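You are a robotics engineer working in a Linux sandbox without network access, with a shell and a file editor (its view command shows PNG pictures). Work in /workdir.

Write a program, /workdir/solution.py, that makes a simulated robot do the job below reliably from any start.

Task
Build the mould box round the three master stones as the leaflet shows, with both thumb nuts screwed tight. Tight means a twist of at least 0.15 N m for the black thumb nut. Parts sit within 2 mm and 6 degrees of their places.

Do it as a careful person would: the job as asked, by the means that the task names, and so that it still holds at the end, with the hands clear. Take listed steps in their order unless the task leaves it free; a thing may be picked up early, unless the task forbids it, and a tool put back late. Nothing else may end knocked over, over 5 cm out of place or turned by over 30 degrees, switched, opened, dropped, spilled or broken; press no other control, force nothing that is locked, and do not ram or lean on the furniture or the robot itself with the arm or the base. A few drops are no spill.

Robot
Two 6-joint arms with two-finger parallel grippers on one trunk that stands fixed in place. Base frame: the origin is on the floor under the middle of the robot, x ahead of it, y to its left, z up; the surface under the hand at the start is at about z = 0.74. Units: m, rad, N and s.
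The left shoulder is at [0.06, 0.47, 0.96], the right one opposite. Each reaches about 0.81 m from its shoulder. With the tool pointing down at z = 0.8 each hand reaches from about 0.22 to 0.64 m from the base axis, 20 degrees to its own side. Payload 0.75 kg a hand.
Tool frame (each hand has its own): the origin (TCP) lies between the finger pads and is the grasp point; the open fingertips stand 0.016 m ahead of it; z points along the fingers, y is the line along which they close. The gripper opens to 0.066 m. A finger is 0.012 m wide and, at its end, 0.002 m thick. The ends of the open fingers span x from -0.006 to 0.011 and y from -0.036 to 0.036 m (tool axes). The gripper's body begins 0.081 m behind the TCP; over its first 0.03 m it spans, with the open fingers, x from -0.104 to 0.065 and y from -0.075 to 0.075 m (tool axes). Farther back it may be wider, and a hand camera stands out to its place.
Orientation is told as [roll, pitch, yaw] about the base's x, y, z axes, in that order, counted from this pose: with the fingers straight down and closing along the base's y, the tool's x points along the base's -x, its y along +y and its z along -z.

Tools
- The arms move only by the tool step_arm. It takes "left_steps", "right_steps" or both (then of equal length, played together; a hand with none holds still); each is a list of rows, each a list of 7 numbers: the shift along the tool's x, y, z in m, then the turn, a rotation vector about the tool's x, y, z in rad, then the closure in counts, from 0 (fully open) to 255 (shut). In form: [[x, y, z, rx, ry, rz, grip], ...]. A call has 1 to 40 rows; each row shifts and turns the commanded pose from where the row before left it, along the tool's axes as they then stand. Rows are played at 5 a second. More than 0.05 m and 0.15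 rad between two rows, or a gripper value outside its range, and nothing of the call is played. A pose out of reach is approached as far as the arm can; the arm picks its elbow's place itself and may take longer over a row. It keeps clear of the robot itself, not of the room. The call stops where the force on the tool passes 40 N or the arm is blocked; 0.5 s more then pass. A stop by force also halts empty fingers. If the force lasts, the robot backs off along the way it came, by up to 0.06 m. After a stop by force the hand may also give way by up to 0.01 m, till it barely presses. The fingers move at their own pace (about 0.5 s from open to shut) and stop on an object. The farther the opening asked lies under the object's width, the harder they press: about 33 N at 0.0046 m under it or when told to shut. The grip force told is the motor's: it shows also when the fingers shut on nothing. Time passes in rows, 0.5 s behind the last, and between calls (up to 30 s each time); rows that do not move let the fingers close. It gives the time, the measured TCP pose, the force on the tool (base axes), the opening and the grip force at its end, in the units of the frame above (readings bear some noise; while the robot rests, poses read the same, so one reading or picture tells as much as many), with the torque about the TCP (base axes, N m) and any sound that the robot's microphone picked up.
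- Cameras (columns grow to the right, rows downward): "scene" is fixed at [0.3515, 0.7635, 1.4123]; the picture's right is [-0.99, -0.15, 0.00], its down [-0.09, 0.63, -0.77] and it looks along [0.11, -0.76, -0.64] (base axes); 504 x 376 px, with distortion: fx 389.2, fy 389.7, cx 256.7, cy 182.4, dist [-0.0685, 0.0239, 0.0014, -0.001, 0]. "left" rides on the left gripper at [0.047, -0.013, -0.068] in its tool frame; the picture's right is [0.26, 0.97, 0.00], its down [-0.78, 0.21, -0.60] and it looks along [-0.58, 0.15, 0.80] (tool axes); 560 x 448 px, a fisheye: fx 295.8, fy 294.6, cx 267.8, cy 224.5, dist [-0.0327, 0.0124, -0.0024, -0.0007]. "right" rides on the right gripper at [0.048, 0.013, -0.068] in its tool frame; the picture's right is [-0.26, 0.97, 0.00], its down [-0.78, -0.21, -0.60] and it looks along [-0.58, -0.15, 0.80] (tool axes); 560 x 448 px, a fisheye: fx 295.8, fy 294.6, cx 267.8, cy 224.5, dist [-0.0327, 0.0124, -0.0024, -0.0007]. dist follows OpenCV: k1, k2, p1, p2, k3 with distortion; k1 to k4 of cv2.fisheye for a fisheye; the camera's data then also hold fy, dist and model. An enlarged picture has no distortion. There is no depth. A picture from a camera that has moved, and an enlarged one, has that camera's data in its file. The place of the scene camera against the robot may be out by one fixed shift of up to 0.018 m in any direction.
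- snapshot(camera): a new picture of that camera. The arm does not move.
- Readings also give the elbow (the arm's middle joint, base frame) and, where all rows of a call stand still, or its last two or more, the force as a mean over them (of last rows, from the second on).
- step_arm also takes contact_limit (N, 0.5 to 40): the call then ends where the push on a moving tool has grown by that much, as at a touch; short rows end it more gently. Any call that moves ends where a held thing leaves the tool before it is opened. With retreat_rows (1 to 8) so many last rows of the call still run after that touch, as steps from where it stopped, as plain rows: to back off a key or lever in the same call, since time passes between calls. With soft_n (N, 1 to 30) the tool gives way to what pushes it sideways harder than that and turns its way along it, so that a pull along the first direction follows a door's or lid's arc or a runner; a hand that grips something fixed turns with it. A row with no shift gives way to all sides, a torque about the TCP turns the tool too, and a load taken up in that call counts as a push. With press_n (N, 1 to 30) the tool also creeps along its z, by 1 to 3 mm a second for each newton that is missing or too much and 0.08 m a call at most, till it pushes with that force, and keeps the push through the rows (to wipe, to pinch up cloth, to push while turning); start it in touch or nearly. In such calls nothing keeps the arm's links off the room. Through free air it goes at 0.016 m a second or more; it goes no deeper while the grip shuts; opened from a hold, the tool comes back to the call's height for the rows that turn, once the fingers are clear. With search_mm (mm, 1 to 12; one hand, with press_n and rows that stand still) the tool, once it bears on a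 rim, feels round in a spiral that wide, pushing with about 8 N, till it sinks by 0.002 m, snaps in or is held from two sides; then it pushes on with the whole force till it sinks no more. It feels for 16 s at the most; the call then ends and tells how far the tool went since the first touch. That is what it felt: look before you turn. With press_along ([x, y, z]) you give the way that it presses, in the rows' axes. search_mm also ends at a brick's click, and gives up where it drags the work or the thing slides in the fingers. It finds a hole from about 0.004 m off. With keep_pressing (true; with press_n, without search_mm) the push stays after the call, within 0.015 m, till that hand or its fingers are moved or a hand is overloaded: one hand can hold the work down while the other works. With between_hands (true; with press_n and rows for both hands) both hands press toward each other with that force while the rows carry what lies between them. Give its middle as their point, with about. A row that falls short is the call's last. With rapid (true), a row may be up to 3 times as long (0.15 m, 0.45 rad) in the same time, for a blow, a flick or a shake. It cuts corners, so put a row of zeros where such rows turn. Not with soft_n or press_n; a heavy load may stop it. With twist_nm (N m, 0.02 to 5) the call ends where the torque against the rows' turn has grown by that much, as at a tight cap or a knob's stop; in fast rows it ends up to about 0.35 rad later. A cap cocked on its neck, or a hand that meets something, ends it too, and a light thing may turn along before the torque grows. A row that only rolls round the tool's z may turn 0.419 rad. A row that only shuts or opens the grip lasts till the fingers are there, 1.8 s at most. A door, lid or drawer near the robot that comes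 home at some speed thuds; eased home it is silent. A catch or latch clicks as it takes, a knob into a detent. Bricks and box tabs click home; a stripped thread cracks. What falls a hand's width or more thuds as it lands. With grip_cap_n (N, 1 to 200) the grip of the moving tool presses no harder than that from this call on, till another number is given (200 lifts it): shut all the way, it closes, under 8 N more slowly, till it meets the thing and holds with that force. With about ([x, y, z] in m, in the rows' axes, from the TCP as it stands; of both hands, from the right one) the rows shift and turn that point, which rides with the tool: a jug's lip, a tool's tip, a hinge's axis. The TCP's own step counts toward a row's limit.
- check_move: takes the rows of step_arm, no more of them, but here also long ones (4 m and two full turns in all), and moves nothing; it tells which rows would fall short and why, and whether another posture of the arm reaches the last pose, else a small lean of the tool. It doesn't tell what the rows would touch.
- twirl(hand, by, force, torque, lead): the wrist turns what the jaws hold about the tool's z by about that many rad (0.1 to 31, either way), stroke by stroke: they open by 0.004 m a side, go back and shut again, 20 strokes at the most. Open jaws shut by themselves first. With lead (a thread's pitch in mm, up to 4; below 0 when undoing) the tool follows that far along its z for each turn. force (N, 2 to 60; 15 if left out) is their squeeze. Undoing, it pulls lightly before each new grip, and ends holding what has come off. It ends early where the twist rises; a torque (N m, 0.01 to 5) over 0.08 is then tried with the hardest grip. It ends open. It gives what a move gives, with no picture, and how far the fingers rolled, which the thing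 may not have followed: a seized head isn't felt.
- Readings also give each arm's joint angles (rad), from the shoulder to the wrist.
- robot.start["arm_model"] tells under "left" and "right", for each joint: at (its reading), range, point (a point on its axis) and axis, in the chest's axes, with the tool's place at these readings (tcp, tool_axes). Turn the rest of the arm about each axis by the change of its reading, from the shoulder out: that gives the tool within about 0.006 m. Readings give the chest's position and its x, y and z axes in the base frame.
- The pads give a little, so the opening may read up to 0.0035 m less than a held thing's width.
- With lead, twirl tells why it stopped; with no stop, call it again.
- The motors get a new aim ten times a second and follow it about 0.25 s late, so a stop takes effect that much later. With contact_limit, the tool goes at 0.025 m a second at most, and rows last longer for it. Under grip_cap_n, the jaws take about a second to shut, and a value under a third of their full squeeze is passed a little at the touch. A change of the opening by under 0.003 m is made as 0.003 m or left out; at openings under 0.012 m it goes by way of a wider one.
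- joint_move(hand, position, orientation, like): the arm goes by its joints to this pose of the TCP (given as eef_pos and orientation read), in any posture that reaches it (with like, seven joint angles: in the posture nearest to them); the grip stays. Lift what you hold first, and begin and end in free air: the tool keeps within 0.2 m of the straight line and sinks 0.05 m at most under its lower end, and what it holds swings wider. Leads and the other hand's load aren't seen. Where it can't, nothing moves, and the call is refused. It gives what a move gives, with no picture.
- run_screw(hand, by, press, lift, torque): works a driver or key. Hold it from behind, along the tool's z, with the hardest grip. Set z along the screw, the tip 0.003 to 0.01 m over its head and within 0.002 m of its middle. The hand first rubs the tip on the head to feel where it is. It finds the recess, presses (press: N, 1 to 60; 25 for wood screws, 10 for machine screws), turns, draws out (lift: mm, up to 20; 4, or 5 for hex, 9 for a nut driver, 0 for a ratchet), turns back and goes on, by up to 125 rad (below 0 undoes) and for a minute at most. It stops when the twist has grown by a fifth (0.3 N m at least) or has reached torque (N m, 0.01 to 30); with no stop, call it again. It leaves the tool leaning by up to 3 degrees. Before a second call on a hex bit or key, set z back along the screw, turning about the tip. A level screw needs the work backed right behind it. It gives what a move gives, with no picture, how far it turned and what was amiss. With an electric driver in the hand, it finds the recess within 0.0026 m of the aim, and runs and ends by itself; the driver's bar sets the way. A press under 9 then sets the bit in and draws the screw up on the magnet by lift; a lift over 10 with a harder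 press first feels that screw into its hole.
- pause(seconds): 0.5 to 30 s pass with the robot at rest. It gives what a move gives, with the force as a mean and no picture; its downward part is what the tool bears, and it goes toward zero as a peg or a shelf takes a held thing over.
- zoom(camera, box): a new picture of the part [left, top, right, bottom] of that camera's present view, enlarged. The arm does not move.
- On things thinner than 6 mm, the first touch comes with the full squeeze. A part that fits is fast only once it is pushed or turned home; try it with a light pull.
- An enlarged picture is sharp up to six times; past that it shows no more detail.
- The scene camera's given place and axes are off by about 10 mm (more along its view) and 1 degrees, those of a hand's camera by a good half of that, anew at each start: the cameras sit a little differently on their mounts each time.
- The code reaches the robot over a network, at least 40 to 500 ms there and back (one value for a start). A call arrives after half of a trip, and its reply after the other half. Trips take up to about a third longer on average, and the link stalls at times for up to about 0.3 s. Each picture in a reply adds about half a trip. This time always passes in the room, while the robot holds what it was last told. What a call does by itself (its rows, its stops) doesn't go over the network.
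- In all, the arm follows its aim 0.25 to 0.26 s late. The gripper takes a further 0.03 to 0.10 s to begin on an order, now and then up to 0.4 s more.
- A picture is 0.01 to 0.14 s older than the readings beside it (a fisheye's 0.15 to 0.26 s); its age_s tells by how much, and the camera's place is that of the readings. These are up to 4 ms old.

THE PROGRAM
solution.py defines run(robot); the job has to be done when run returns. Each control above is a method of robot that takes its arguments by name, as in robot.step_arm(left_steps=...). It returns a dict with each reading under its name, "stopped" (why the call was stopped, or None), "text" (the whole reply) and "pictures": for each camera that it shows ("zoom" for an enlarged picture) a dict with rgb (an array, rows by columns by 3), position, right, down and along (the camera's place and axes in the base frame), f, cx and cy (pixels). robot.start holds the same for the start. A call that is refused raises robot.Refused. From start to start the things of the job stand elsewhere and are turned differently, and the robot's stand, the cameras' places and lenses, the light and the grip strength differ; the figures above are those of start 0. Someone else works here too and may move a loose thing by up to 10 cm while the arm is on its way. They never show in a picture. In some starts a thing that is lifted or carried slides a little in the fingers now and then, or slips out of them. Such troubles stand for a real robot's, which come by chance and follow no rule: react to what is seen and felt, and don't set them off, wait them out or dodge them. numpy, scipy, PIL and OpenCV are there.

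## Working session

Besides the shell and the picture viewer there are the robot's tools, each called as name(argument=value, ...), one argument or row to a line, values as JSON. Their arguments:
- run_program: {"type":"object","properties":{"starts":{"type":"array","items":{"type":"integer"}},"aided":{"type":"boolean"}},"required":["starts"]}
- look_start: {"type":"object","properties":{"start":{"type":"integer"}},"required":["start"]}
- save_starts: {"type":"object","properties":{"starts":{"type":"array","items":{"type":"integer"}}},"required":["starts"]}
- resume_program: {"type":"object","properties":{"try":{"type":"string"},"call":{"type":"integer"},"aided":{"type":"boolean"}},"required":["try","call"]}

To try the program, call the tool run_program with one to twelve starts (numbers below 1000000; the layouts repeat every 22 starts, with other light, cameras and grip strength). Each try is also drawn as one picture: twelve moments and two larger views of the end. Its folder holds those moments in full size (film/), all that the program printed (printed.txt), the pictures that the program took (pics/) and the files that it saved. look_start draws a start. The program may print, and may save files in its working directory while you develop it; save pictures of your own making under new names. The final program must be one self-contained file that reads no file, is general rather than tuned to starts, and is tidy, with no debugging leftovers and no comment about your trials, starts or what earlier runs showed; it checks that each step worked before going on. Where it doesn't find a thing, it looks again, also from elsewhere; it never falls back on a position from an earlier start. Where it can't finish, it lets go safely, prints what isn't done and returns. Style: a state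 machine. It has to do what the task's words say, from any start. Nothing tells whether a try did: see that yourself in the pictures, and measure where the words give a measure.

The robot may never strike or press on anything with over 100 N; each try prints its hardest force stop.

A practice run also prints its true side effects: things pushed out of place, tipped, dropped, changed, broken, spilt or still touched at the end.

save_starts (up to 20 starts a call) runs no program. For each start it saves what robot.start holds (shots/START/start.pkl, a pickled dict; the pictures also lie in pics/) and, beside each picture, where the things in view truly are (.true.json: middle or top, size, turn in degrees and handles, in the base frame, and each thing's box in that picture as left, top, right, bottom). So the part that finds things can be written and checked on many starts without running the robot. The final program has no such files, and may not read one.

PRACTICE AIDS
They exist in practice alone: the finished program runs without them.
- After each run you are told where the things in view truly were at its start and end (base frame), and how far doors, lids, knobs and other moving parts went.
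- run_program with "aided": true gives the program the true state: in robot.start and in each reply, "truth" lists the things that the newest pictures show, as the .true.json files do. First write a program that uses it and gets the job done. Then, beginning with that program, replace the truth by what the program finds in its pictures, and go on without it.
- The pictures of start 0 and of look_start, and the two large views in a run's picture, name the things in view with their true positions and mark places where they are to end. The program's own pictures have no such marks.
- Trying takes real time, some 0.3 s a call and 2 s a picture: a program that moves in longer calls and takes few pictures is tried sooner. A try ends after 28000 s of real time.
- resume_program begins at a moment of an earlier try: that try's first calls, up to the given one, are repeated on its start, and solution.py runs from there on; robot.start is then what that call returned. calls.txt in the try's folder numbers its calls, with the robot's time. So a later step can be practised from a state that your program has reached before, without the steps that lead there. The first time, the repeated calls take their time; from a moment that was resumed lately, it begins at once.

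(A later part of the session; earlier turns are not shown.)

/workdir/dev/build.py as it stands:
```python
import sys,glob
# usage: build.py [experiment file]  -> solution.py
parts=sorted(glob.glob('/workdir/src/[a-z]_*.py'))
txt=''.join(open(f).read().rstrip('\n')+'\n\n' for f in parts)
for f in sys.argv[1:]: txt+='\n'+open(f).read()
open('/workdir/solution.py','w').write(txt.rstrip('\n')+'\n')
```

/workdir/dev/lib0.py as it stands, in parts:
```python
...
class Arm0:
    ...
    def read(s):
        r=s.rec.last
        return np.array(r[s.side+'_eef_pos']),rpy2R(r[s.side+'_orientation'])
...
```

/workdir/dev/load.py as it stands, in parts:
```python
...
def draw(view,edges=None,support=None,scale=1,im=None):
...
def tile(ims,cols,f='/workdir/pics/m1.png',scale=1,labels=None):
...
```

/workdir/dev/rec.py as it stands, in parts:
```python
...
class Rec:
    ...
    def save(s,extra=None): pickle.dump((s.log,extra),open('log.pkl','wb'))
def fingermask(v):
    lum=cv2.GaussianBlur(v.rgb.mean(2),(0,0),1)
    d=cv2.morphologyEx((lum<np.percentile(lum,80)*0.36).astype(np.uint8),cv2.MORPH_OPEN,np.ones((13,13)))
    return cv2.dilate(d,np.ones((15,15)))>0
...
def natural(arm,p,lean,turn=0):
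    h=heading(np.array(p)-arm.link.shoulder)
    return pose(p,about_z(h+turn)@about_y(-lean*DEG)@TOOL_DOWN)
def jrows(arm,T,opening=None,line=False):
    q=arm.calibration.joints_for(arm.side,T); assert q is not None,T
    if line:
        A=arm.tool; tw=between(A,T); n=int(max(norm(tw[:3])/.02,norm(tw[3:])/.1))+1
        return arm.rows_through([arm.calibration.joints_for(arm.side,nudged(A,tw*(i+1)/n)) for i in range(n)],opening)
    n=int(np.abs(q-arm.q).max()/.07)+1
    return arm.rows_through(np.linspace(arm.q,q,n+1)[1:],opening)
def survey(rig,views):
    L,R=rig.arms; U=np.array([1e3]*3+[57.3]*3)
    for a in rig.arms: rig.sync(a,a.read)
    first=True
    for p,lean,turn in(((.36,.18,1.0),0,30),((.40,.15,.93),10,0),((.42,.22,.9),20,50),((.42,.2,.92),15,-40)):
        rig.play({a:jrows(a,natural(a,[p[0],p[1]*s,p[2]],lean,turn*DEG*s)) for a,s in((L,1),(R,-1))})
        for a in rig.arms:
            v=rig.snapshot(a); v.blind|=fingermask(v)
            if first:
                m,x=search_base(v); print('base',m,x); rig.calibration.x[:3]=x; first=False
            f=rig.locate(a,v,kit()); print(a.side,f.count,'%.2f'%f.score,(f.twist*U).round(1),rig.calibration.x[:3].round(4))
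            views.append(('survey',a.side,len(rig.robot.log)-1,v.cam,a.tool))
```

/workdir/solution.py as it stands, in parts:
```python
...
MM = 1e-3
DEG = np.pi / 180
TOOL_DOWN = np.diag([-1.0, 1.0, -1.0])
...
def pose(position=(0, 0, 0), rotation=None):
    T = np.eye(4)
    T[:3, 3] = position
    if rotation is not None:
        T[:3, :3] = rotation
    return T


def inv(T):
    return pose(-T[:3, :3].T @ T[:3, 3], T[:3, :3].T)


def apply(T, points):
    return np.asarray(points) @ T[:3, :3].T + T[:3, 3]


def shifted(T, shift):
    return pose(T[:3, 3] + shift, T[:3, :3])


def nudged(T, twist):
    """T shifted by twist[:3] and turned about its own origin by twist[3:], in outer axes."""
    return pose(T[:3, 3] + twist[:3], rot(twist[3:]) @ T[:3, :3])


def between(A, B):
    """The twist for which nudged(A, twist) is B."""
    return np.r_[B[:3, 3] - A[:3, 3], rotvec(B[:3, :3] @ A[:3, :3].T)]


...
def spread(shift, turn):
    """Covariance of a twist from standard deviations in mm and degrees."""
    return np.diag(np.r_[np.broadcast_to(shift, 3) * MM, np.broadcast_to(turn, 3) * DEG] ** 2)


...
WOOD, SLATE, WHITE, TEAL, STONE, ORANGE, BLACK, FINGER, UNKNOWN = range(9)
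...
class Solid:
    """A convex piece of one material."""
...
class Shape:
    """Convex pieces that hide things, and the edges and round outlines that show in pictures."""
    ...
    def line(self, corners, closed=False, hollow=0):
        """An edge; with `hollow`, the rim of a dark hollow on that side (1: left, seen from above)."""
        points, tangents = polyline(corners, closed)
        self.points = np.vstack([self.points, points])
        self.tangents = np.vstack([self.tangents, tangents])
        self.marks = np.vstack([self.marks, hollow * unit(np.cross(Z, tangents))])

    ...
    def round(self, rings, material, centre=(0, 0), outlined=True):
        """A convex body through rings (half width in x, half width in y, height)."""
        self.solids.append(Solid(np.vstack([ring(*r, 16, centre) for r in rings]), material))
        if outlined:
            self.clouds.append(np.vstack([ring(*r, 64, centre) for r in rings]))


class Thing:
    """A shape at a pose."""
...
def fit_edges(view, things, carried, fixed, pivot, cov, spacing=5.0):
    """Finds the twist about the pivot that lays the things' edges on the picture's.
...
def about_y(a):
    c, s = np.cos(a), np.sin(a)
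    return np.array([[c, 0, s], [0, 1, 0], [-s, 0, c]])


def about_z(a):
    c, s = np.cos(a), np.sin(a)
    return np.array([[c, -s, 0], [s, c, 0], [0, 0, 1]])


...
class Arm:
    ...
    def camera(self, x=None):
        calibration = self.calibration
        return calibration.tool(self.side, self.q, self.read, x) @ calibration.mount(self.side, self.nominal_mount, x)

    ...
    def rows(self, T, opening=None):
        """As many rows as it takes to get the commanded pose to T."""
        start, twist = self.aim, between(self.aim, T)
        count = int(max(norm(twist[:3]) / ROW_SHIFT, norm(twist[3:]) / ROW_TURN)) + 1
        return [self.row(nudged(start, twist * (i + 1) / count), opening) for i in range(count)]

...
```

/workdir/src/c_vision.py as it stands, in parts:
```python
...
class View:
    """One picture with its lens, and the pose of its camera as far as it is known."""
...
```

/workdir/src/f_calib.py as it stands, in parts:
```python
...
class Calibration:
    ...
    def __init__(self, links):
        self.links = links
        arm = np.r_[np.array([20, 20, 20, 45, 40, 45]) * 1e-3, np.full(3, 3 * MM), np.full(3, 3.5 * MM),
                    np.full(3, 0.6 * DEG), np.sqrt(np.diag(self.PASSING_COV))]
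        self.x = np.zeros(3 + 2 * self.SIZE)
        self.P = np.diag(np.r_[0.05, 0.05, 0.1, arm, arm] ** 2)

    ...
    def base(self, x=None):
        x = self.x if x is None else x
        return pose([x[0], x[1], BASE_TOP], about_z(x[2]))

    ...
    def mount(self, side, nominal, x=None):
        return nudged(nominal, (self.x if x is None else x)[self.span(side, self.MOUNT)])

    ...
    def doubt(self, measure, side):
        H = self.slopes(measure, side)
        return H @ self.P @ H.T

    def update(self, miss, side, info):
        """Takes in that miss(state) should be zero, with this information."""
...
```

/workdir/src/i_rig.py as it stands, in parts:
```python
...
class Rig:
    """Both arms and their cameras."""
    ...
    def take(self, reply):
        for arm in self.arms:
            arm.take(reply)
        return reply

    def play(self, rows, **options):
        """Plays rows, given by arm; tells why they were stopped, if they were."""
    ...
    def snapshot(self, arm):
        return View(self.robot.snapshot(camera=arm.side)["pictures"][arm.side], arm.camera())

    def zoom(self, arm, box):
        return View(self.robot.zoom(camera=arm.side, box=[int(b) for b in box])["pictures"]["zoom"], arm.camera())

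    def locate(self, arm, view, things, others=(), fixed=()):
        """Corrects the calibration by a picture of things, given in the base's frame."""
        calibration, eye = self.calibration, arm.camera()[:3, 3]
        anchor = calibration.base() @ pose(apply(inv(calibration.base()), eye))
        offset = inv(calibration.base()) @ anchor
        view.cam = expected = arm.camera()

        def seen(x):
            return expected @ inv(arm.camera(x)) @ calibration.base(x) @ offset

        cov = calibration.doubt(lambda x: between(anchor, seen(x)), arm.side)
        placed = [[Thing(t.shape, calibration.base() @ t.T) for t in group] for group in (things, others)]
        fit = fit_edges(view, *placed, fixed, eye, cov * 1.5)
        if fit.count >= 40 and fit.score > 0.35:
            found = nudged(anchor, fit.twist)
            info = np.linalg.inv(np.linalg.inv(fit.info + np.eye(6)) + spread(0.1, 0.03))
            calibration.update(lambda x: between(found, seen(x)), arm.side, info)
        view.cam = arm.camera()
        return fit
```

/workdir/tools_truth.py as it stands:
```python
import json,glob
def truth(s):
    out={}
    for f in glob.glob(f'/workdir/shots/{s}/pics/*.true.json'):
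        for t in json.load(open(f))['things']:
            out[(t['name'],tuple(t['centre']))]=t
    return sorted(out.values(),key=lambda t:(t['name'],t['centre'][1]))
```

View /workdir/pics/m1.png

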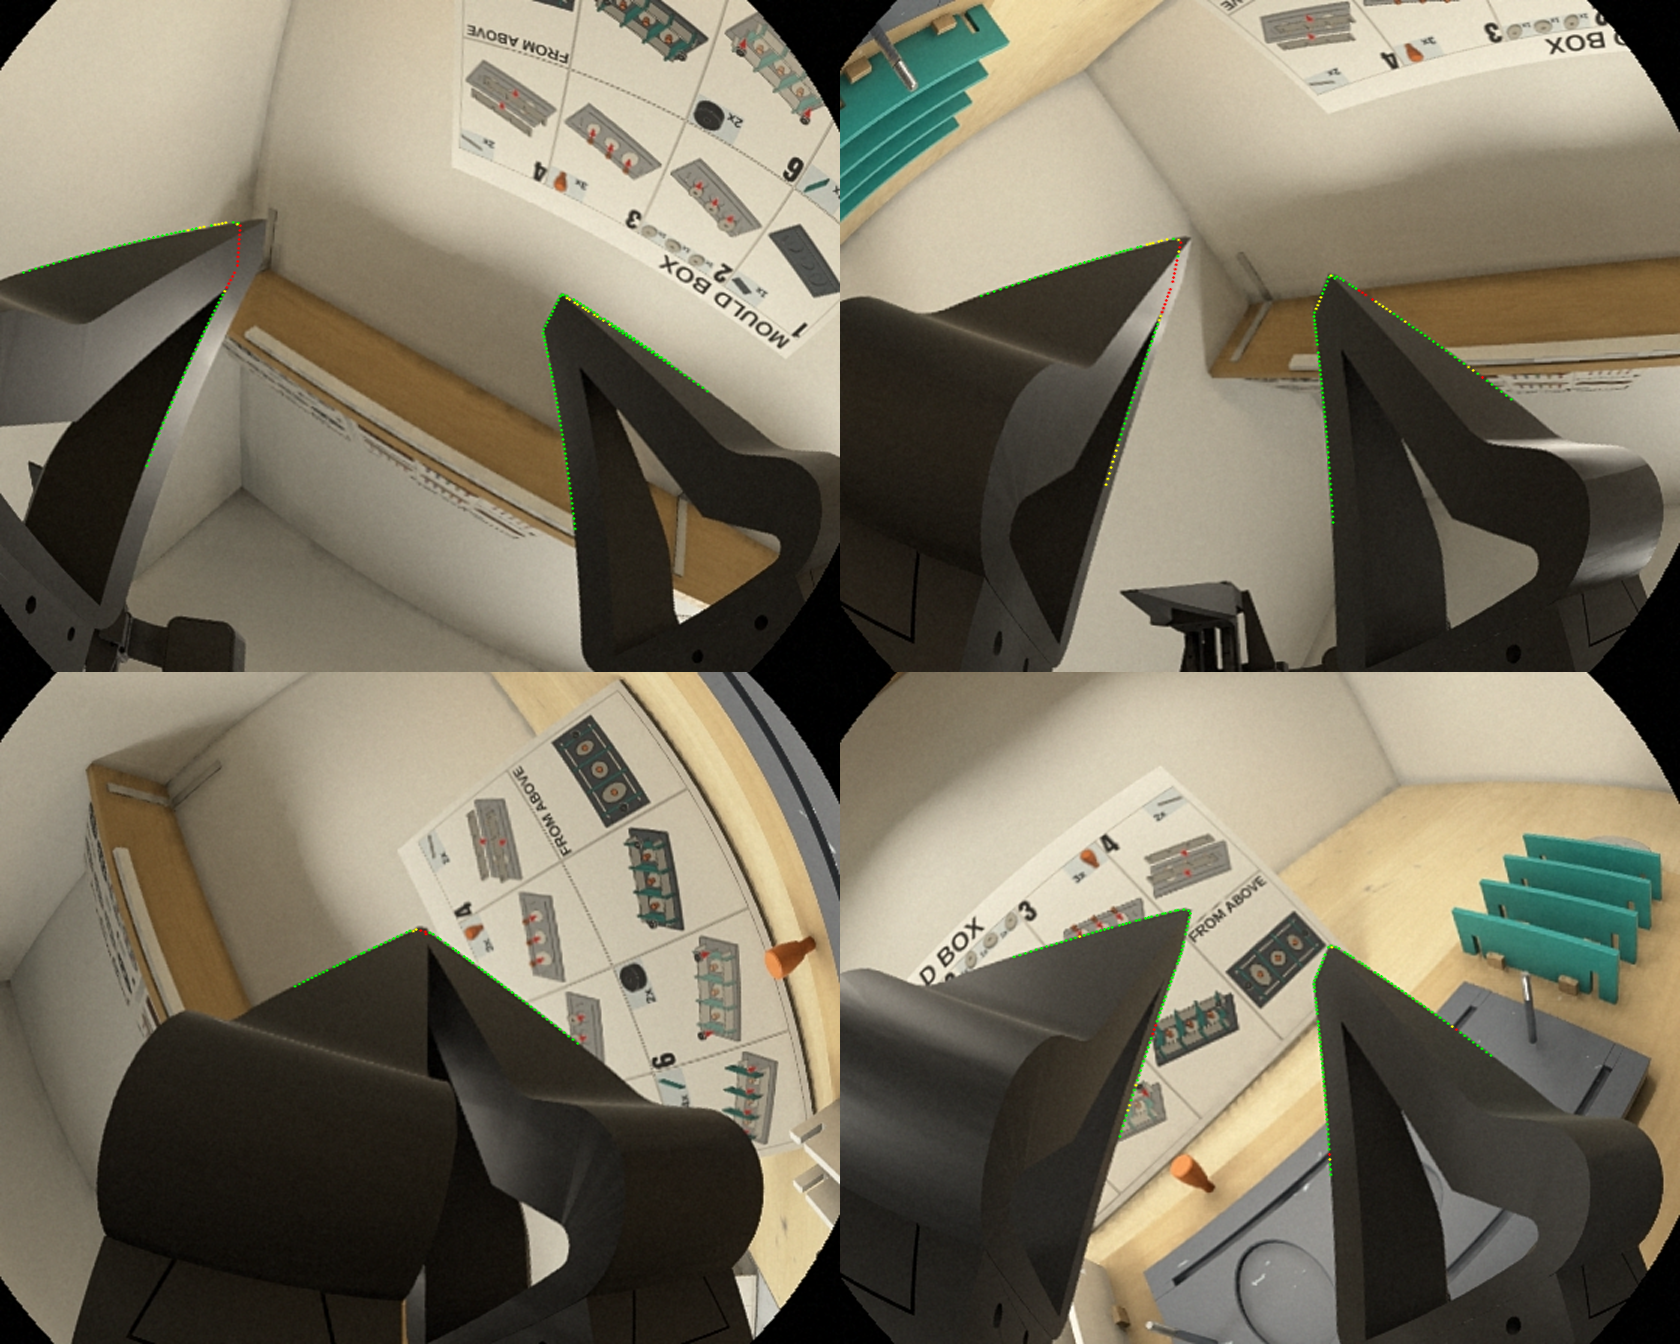

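```bash
cd /workdir; cat >> src/e_parts.py <<'E'


def finger_shape(sign):
    """One finger in the tool's frame, with the tip of its pad on the plane y = 0."""
    shape, scale = Shape(), np.array([1, sign, 1]) * MM
    tip = np.array([[-1.3, 0, 16], [8.5, 0, 16], [8.5, 2, 16], [-1.3, 2, 16]]) * scale
    waist = np.array([[-15.7, 3.9, -25], [20, 6.2, -25], [16.3, 20.7, -25], [-15.7, 20.7, -25]]) * scale
    neck = np.array([[x, y, -42] for x in (-23, 20) for y in (5.5, 25.5)]) * scale
    root = np.array([[x, y, z] for z, xs in ((-37, (-22, 19)), (-45, (-26, 27.5)), (-52, (-27, 29.5)), (-60, (-22, 25)),
                                             (-75, (-20, 20))) for x in xs for y in (5.5, 27.5)]) * scale
    shape.solids = [Solid(np.vstack([tip, waist]), FINGER), Solid(np.vstack([waist, neck]), UNKNOWN), Solid(root, UNKNOWN)]
    shape.line(tip, closed=True)
    for ends in zip(tip, waist):
        shape.line(ends)
    return shape


FINGERS = {sign: finger_shape(sign) for sign in (1, -1)}


def fingers(tool, width):
    return [Thing(shape, tool @ pose([0, sign * width / 2, 0])) for sign, shape in FINGERS.items()]
E
python3 - <<'E'
s=open('/workdir/src/i_rig.py').read()
s=s.replace("fit = fit_edges(view, *placed, fixed, eye, cov * 1.5)","fit = fit_edges(view, *placed, fingers(arm.tool, arm.width) + list(fixed), eye, cov * 1.5)")
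s+='''
    def align_fingers(self, arm, view):
        """Corrects the camera's mount by where the fingers show."""
        calibration, tool = self.calibration, arm.tool
        view.cam = expected = arm.camera()
        anchor = shifted(tool, expected[:3, 3] - tool[:3, 3])
        offset = inv(tool) @ anchor

        def seen(x):
            return expected @ inv(calibration.mount(arm.side, arm.nominal_mount, x)) @ offset

        cov = calibration.doubt(lambda x: between(anchor, seen(x)), arm.side)
        fit = fit_edges(view, fingers(tool, arm.width), [], [], anchor[:3, 3], cov + spread(0.5, 0.05), spacing=3.0)
        if fit.score > 0.55:
            found = nudged(anchor, fit.twist)
            info = np.linalg.inv(np.linalg.inv(fit.info + np.eye(6)) + spread(0.6, 0.25))
            calibration.update(lambda x: between(found, seen(x)), arm.side, info)
        view.cam = arm.camera()
        return fit
'''
open('/workdir/src/i_rig.py','w').write(s)
s=open('/workdir/src/f_calib.py').read()
s=s.replace("np.full(3, 3.5 * MM),\n                    np.full(3, 0.6 * DEG)","np.array([4.5, 3, 6]) * MM,\n                    np.full(3, 0.4 * DEG)")
open('/workdir/src/f_calib.py','w').write(s)
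s=open('/workdir/dev/rec.py').read()
s=s.replace("v=rig.snapshot(a); v.blind|=fingermask(v)\n            if first:\n","v=rig.snapshot(a)\n            if lean<15: g=rig.align_fingers(a,v); print('fingers %.2f'%g.score,(g.twist*U).round(1))\n            if first:\n                v.blind|=fingermask(v)\n")
open('/workdir/dev/rec.py','w').write(s)
E
cat > dev/x4.py <<'E'
def run(robot):
    robot=Rec(robot); rig=Rig(robot); L,R=rig.arms; views=[]
    def W(x,y,z): return apply(rig.calibration.base(),[x-.463,y-.009,z-.764])
    def T(p,yaw,lean=0): return pose(p,about_z(yaw*DEG)@about_y(-lean*DEG)@TOOL_DOWN)@pose([-.0036,0,-.012])
    def go(a,T,op=None,line=True,fix=0,**kw):
        for i in range(1+fix): s=rig.play({a:jrows(a,T,op,line)},**kw)
        print('   go',a.side,(between(T,a.tool)*1e3).round(1),'w %.1f'%(a.width*1e3),'F',a.force,s or '')
    def shot(a,tag):
        v=rig.snapshot(a); views.append((tag,a.side,len(robot.log)-1,v.cam,a.tool,a.width))
        v=rig.zoom(a,[120,40,420,340]); views.append((tag+'z',a.side,len(robot.log)-1,v.cam,a.tool,a.width))
    def grip(a,op,**kw):
        rig.play({a:a.rows(a.aim,op)+a.rows(a.aim)},**kw); print('   grip %.1f'%(a.width*1e3),robot.log[-1][2][a.side+'_finger_force'])
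    def move(a,A,B,tag,op=.066,up=.08):
        print(tag)
        go(a,shifted(A,Z*.12),op,False); go(a,shifted(A,Z*.04)); shot(a,tag+' over'); go(a,A); grip(a,0); shot(a,tag+' grip')
        go(a,shifted(A,Z*.12)); go(a,shifted(B,Z*.10),None,False); go(a,shifted(B,Z*.012),fix=1); shot(a,tag+' hover'); go(a,shifted(B,-Z*.002)); shot(a,tag+' down')
    def leave(a,tag,op=.066):
        grip(a,op); go(a,shifted(a.tool,Z*.04)); shot(a,tag+' after'); go(a,shifted(a.tool,Z*.08))
    try:
        survey(rig,views)
        rig.play({L:jrows(L,natural(L,[.3,.4,1.0],0))})
        move(R,T(W(.337,-.215,.758),45,15),T(W(.463,.009,.770),50,15),'stone'); leave(R,'stone')
        go(R,natural(R,[.3,-.4,1.0],0),line=False)
        move(L,T(W(.331,.366,.780),-30,15),T(W(.463,.009,.798),-50,15),'cone',.045); leave(L,'cone',.04)
        move(L,T(W(.443,.214,.782),0,15),T(W(.463-.0562,.009,.792),-90,15),'wall',.03); leave(L,'wall',.02)
        move(L,T(W(.431,.404,.757),0,0),T(W(.463,.1435,.829),-20,0),'nut',.055)
        r=robot.twirl(hand='left',by=6.3,lead=1.0,torque=0.2); rig.take(r); print(r['text']); shot(L,'nut twirl')
    finally: robot.save((views,rig.calibration.x))
E
python3 dev/build.py dev/rec.py dev/x4.py; python3 -c "exec(open('/workdir/solution.py').read())"
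```

```text
(no output)
```

run_program(
  starts=[4],
)

```text
start 4: the program ran to its end; ended at 232 s after 102 calls; force stops 0; side effects: none; picture: runs/014_start4/film.png
truly, at the start (base frame, m): oval master stone middle [0.49, -0.388, 0.758], turned -89.0 degrees; orange sprue cone middle [0.581, 0.096, 0.768], turned 63.0 degrees; round master stone middle [0.337, -0.215, 0.758], turned 164.0 degrees; orange sprue cone middle [0.486, 0.303, 0.768], turned -4.0 degrees; small master stone middle [0.29, 0.109, 0.758], turned -86.0 degrees; orange sprue cone middle [0.331, 0.366, 0.768], turned 65.0 degrees; long white wall middle [0.443, 0.214, 0.774], turned 0.0 degrees; long white wall middle [0.443, 0.259, 0.774], turned 0.0 degrees; teal cross wall middle [0.503, -0.196, 0.771], turned 0.0 degrees; teal cross wall middle [0.503, -0.243, 0.771], turned 0.0 degrees; teal cross wall middle [0.503, -0.29, 0.771], turned 0.0 degrees; teal cross wall middle [0.503, -0.337, 0.771], turned 0.0 degrees; black thumb nut middle [0.579, 0.382, 0.757], turned 52.0 degrees; black thumb nut middle [0.431, 0.404, 0.757], turned -155.0 degrees; mould box base middle [0.463, 0.009, 0.785], turned -90.0 degrees; casting work board middle [0.443, 0.009, 0.754], turned -90.0 degrees
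truly, at the end (base frame, m): oval master stone middle [0.49, -0.388, 0.758], turned -89.0 degrees; orange sprue cone middle [0.581, 0.096, 0.768], turned 63.0 degrees; round master stone middle [0.463, 0.007, 0.768], turned 169.0 degrees; small master stone middle [0.29, 0.109, 0.758], turned -86.0 degrees; orange sprue cone middle [0.52, -0.051, 0.772], turned 95.0 degrees; long white wall middle [0.407, 0.008, 0.786], turned -90.0 degrees; long white wall middle [0.443, 0.259, 0.774], turned 0.0 degrees; teal cross wall middle [0.503, -0.196, 0.771], turned 0.0 degrees; teal cross wall middle [0.503, -0.243, 0.771], turned 0.0 degrees; teal cross wall middle [0.503, -0.29, 0.771], turned 0.0 degrees; teal cross wall middle [0.503, -0.337, 0.771], turned 0.0 degrees; black thumb nut middle [0.463, 0.141, 0.823], turned 12.0 degrees; casting work board middle [0.443, 0.009, 0.754], turned -90.0 degrees; mould box base middle [0.463, 0.007, 0.785], turned -90.0 degrees; mould box leaflet middle [0.743, 0.078, 0.873], turned -85.0 degrees
-5.9 -3.1  0.4] w 44.9 F [ 3.1 -2.5 -1.5] 
   grip 17.5 22.6
   go left [-0.9  1.3 -1.  -0.2  4.6  3.8] w 17.5 F [-4.9  1.3 -5.6] 
   go left [ 0.2  0.5  2.2  0.1  0.2 -1. ] w 17.5 F [-9.7 10.4 -4.3] 
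   go left [ 0.1 -0.5  2.1 -4.9 -0.7 -3.5] w 17.6 F [-7.7  6.9 -2.1] 
   go left [  2.3  -3.4  15.3 -21.6 -16.6  -4.8] w 17.6 F [-6.   6.   3.7] 
   grip 39.6 0.1
   go left [ 0.9  0.5 -2.8  1.4  1.8  2. ] w 39.6 F [ 14.2 -15.9   0.1] 
   go left [ 0.7  0.   0.6 -3.1 -1.6 -0.2] w 39.6 F [ 15.8 -15.1   4.3] 
wall
   go left [ 0.8  0.6 -0.6  2.5 -0.1  0.4] w 29.5 F [ 2.  -0.2 -3.7] 
   go left [-0.3  0.1  2.  -1.  -0.3 -2. ] w 29.5 F [ 1.6 -1.8 -1.7] 
   go left [ 1.8  0.4  1.4 -3.5 -5.3  5. ] w 29.5 F [-2.9  2.8 -0.9] 
   grip 5.5 22.6
   go left [-0.3 -0.8 -4.   0.6  7.1 -2.2] w 5.5 F [ 1.7 -2.7 -3.5] 
   go left [-0.2 -0.8  3.3 -0.8  2.1 -0.1] w 5.5 F [-9.1  8.6 -3.6] 
   go left [-0.7  0.7 -1.4  1.3  3.3 -4.2] w 5.5 F [-7.2  7.5 -3.6] 
   go left [-1.  -1.6  6.2 -4.3 -1.4 -1. ] w 5.5 F [-11.3  12.8   0. ] 
   grip 20.4 0.1
   go left [ 0.6  0.2 -3.1  4.5  2.2  2.2] w 20.4 F [ 0.1 -0.6 -3.2] 
   go left [ 1.3 -0.6 -0.4  2.5  1.7  0.2] w 20.4 F [-1.1  0.3 -3. ] 
nut
   go left [ 2.9 -2.  -0.9  2.7 -1.3  1. ] w 55.4 F [ 9.6 -2.2 -1.1] 
   go left [ 1.8 -1.5  1.3 -2.  -1.9  1.4] w 55.4 F [-1.  -0.1 -1.5] 
   go left [ 1.4 -0.2  0.2  1.7 -5.2 -0.6] w 55.4 F [-5.8  0.  -0.7] 
   grip 28.8 23.0
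   go left [-0.7  0.5 -0.2 -2.3  1.3  0.9] w 28.8 F [ 2.1 -2.4 -2.8] 
   go left [ 1.1  0.9  3.2 -0.5 -0.8  2.3] w 28.8 F [-14.1  10.9  -5.2] 
   go left [ 0.2  0.3 -0.3  1.9  3.2 -1.5] w 28.8 F [-6.4  4.3 -3.6] 
   go left [ 1.4 -0.4  1.6 -0.9  0.3 -2.3] w 28.8 F [ 8.  -7.  -0.2] 
t: 230.9
left_eef_pos: [0.4646, 0.1385, 0.8116]
left_orientation: [0.042, -0.004, 2.569]
left_force: [-3.4, 3.1, 3.2]
left_mean force: [-4.04, 3.91, 3.39]
left_ft_torque: [-0.02, -0.06, 0.02]
left_width: 0.0659
left_finger_force: 0.1
left_joint angles: [0.67, 0.761, 0.0, 1.239, 0.045, 1.141, -3.063]
left_elbow: [0.2562, 0.3151, 1.1358]
right_eef_pos: [0.2955, -0.3994, 0.998]
right_orientation: [0.031, -0.007, 0.248]
right_force: [0.2, 0.0, -0.5]
right_mean force: [0.3, 0.02, -0.05]
right_ft_torque: [0.01, 0.01, 0.0]
right_width: 0.0659
right_finger_force: 0.1
right_joint angles: [0.267, -0.356, 0.0, 2.143, 0.031, 1.347, 0.01]
right_elbow: [0.013, -0.4831, 1.2621]
chest position: [0.0, 0.0001, 0.9601]
chest axes: [[1.0, 0.0, 0.0], [0.0, 1.0, 0.0], [0.0, 0.0, 1.0]]
fingers rolled: 3.019
strokes: 5
```

```bash
cd /workdir; head -32 runs/014_start4/printed.txt; cat > dev/sh.py <<'E'
exec(open('/workdir/dev/load.py').read())
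log,(views,x)=pickle.load(open(glob.glob(f'/workdir/runs/{sys.argv[1]}*/log.pkl')[0],'rb'))
import re
def pic(i): return list(log[i][2]['pictures'].values())[0]
W=[w for w in views if re.search(sys.argv[2],w[0])]
tile([draw(View(pic(w[2]))) for w in W],int(sys.argv[3]),scale=float(sys.argv[4]),labels=[w[0] for w in W])
E
python3 dev/sh.py 014 'z$' 5 0.68
```

```text
fingers 0.77 [-0.   1.4  2.2  0.2 -0.2 -0.3]
base 0.5995559 [0.452 0.002 0.   ]
left 575 0.70 [10.6 12.2  0.2 -2.9  2.3 -0.5] [ 0.4641  0.0182 -0.0176]
fingers 0.76 [ 2.2  4.8 -0.7  0.2 -0.1 -0.1]
right 550 0.66 [  3.2 -14.6  -1.5   1.7   1.1  -0.7] [ 0.4628  0.01   -0.0112]
fingers 0.65 [-0.   0.1  0.   0.  -0.1 -0.1]
left 680 0.66 [ 0.2  0.2  0.1 -0.  -0.1 -0. ] [ 0.4627  0.0098 -0.0081]
fingers 0.74 [-0.2  0.3  0.   0.  -0.  -0.1]
right 784 0.62 [-0.8  2.5  0.5  0.   0.3 -0.1] [0.4654 0.0105 0.0027]
left 537 0.65 [-0.1 -0.6  0.1 -0.1  0.  -0.1] [0.4657 0.0104 0.0015]
right 572 0.62 [ 0.2  1.2  0.2 -0.2  0.1 -0.1] [0.4656 0.0108 0.0011]
left 794 0.67 [-0.2  0.3 -0.  -0.1  0.2 -0.1] [0.4658 0.0104 0.0007]
right 785 0.55 [-0.2  0.2 -0.4  0.2  0.   0. ] [0.4662 0.0108 0.0016]
stone
   go right [ 0.2 -0.1  1.1  4.7 -0.5  0.2] w 65.9 F [-0.6  1.8 -2.5] 
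   go right [-0.6 -0.5 -0.2  0.5 -0.8  0.2] w 65.9 F [ 2.4  1.6 -0.3] 
   go right [-0.5  0.1 -0.4  0.3 -1.1  3.6] w 65.9 F [-6.1 -6.  -0.4] 
   grip 53.2 23.4
   go right [-1.   0.3 -0.1  2.4  2.5  0.2] w 53.2 F [-1.7 -0.4 -3.1] 
   go right [ 0.  -1.2 -0.8 -3.6 -2.9 -1.9] w 53.2 F [12.2 13.5  1.5] 
   go right [ 0.4 -1.2 -3.8 -2.5  1.6  1.9] w 53.2 F [14.3 16.4 -2.2] 
   go right [ 1.2  1.5  5.7  4.1 -1.7 -0.2] w 53.2 F [-13.2 -14.2   1.4] 
   grip 65.9 0.1
   go right [ 0.7  0.5 -0.8 -0.6  2.2 -2.4] w 65.9 F [14.4 16.5 -1. ] 
   go right [-0.6 -1.2  2.1 -2.8  3.  -0.5] w 65.9 F [-14.  -14.6  -5.8] 
   go right [ 0.3 -0.7  0.2 -1.2 -0.9  2.8] w 65.9 F [8.2 3.3 4.2] 
cone
   go left [ 1.1 -0.9  0.8  1.8 -0.3  0. ] w 44.9 F [ 1.6  1.8 -0.9] 
   go left [ 2.3  0.5  3.5  0.4 -8.   7.1] w 44.9 F [-2.   2.   0.4] 
   go left [ 3.2 -2.5  1.4 -5.9 -3.1  0.4] w 44.9 F [ 3.1 -2.5 -1.5] 
   grip 17.5 22.6
   go left [-0.9  1.3 -1.  -0.2  4.6  3.8] w 17.5 F [-4.9  1.3 -5.6] 
```

View /workdir/pics/m1.png

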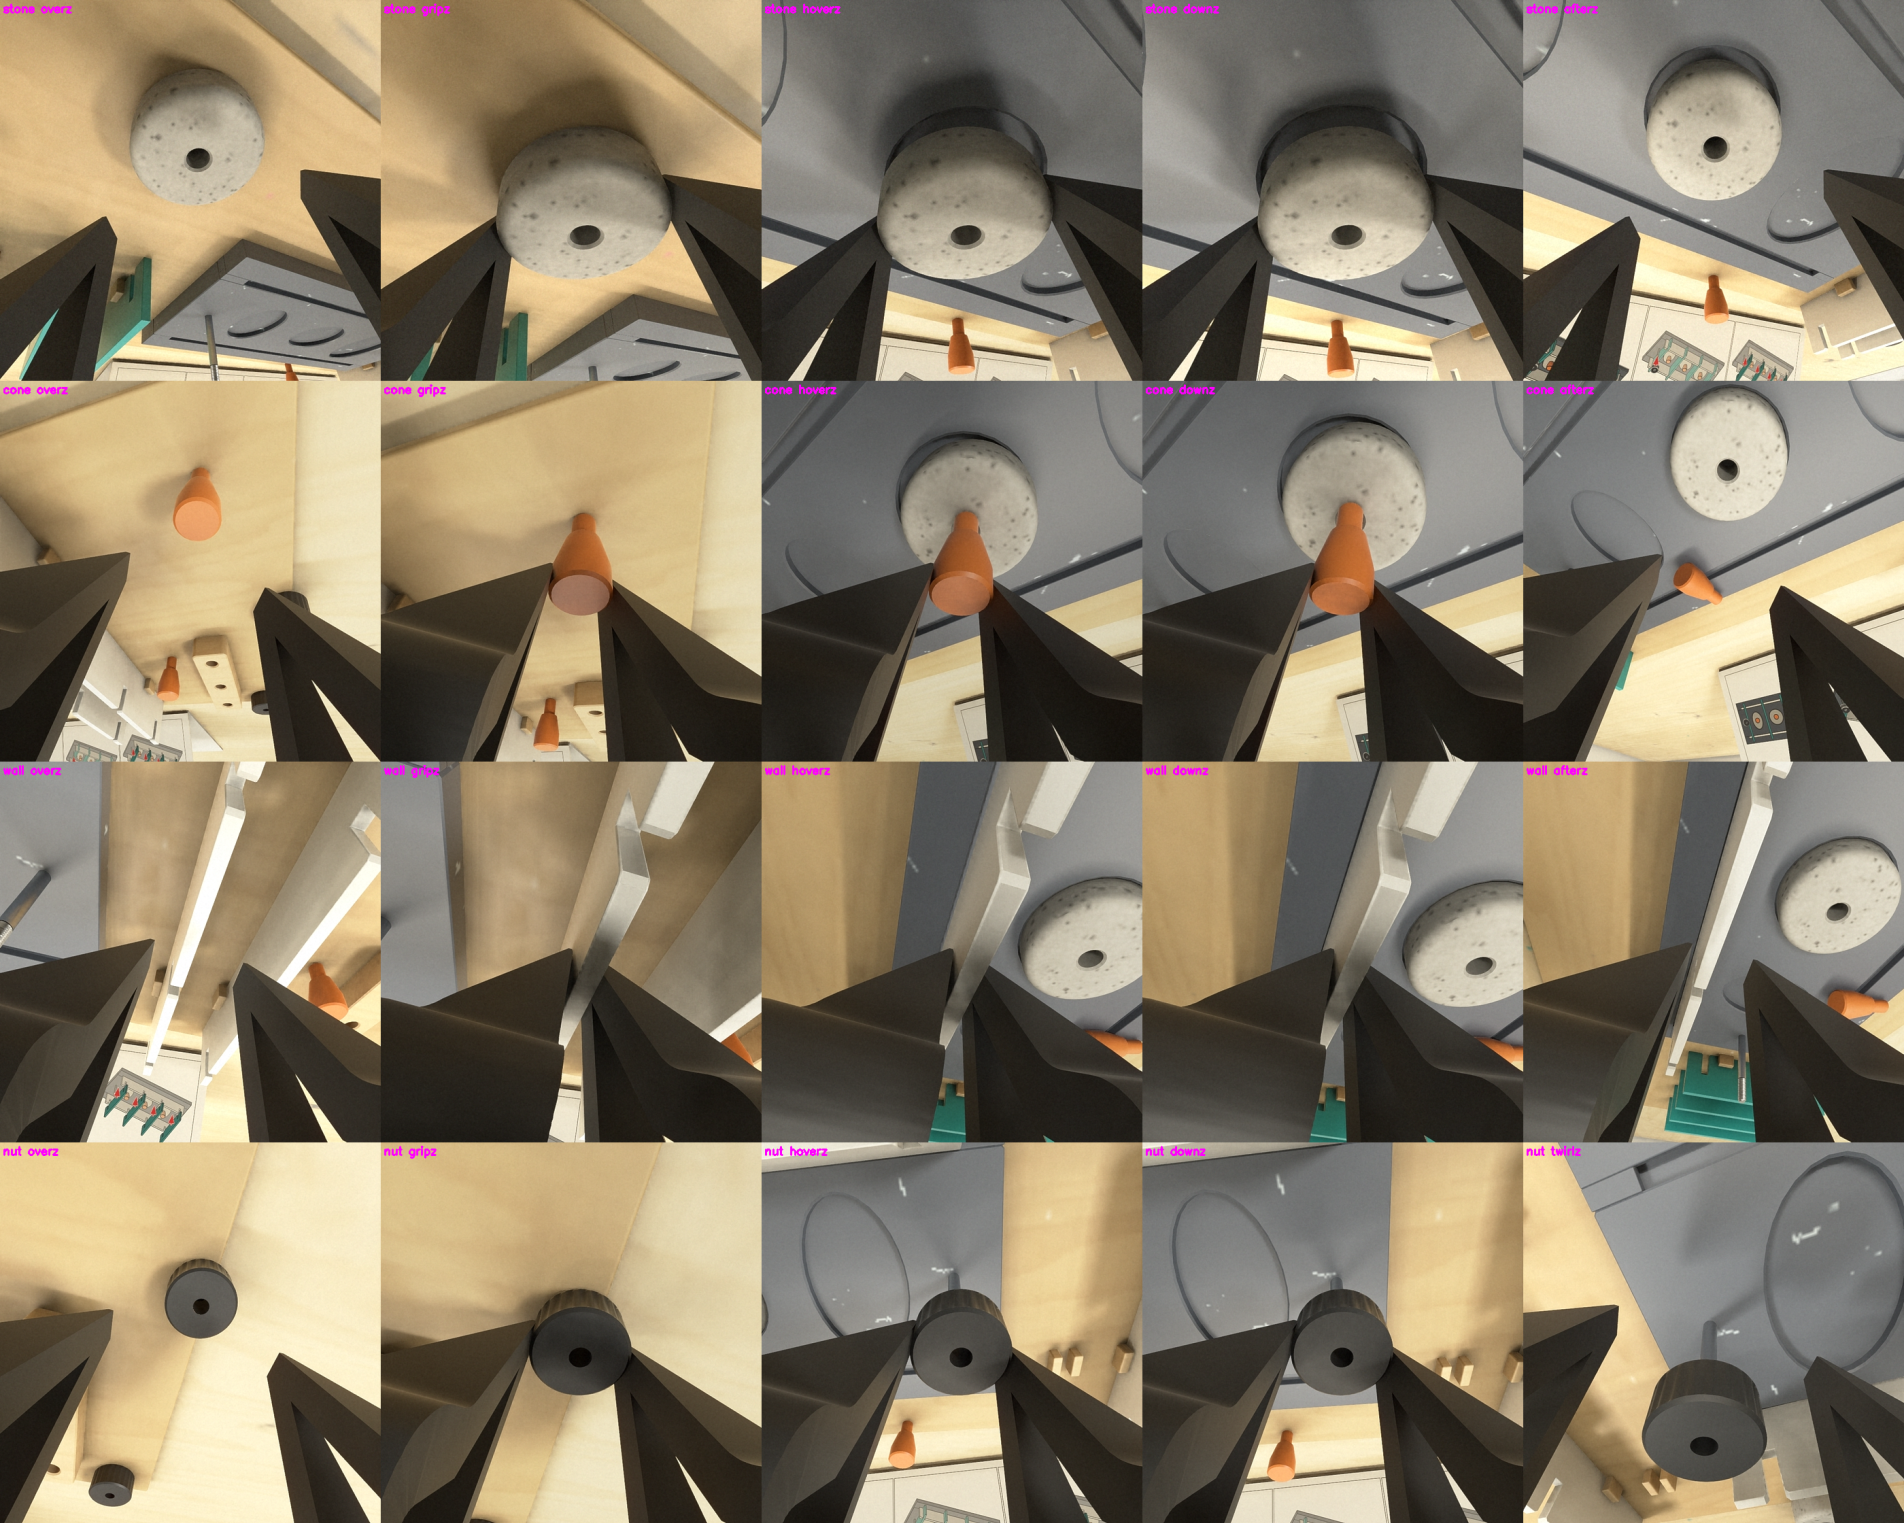

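View /workdir/runs/014_start4/film.png

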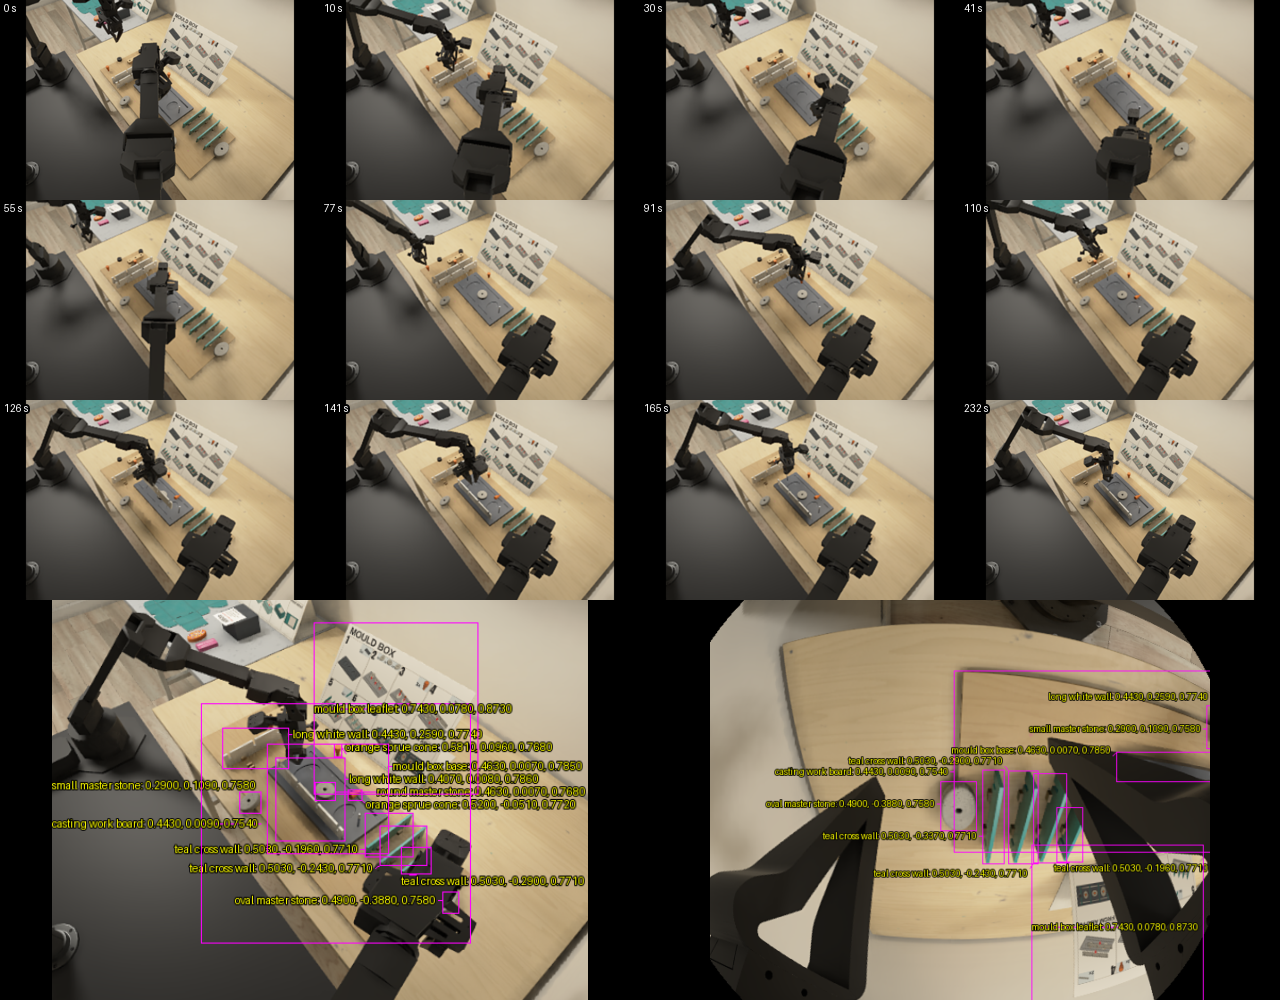

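```bash
cd /workdir; ls runs/014_start4/ runs/014_start4/film; ls runs/014_start4/pics | head -12; cat runs/014_start4/pics/$(ls runs/014_start4/pics | grep json | sed -n 5p); echo; python3 - <<'E'
import tools_truth as t, json,glob, numpy as np
for s in range(20):
    T=t.truth(s)+t.truth(s+22)
    b=[x for x in T if 'base' in x['name']][0]['centre']
    for x in T:
        if 'leaflet' in x['name']: print(s,np.round(np.array(x['centre'])-b,3),x['size'],x['yaw'],x['tilt'],x['foot_top_z']); break
print(set(k for s in range(20) for x in t.truth(s) for k in x), set(x['name'] for s in range(20) for x in t.truth(s)))
print(json.load(open(glob.glob('shots/4/pics/*.true.json')[0])).keys())
E
```

```text
runs/014_start4/:
calls.txt
film
film.png
log.pkl
pics
printed.txt
solution.py

runs/014_start4/film:
00_0s.png
01_10s.png
02_30s.png
03_41s.png
04_55s.png
05_77s.png
06_91s.png
07_110s.png
08_126s.png
09_141s.png
10_165s.png
11_232s.png
000_left.json
000_left.png
000_right.json
000_right.png
000_scene.json
000_scene.png
004_left.json
004_left.png
006_right.json
006_right.png
008_left.json
008_left.png
{"position": [0.3112, -0.1794, 1.0678], "right": [0.0172, 0.9999, 0.0], "down": [0.8011, -0.0138, 0.5983], "along": [0.5982, -0.0102, -0.8012], "f": 295.8, "cx": 267.8, "cy": 224.5, "fy": 294.6, "dist": [-0.0327, 0.0124, -0.0024, -0.0007], "model": "fisheye", "age_s": 0.192}
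4 [0.28  0.069 0.088] [0.42, 0.193, 0.265] -85.0 0 [0.74, 1.005]
{'centre', 'yaw', 'name', 'tilt', 'box', 'size', 'foot_top_z'} {'round master stone', 'casting work board', 'oval master stone', 'mould box base', 'long white wall', 'small master stone', 'orange stone', 'black thumb nut', 'pink box', 'orange sprue cone', 'teal cross wall'}
dict_keys(['time_s', 'things'])
```

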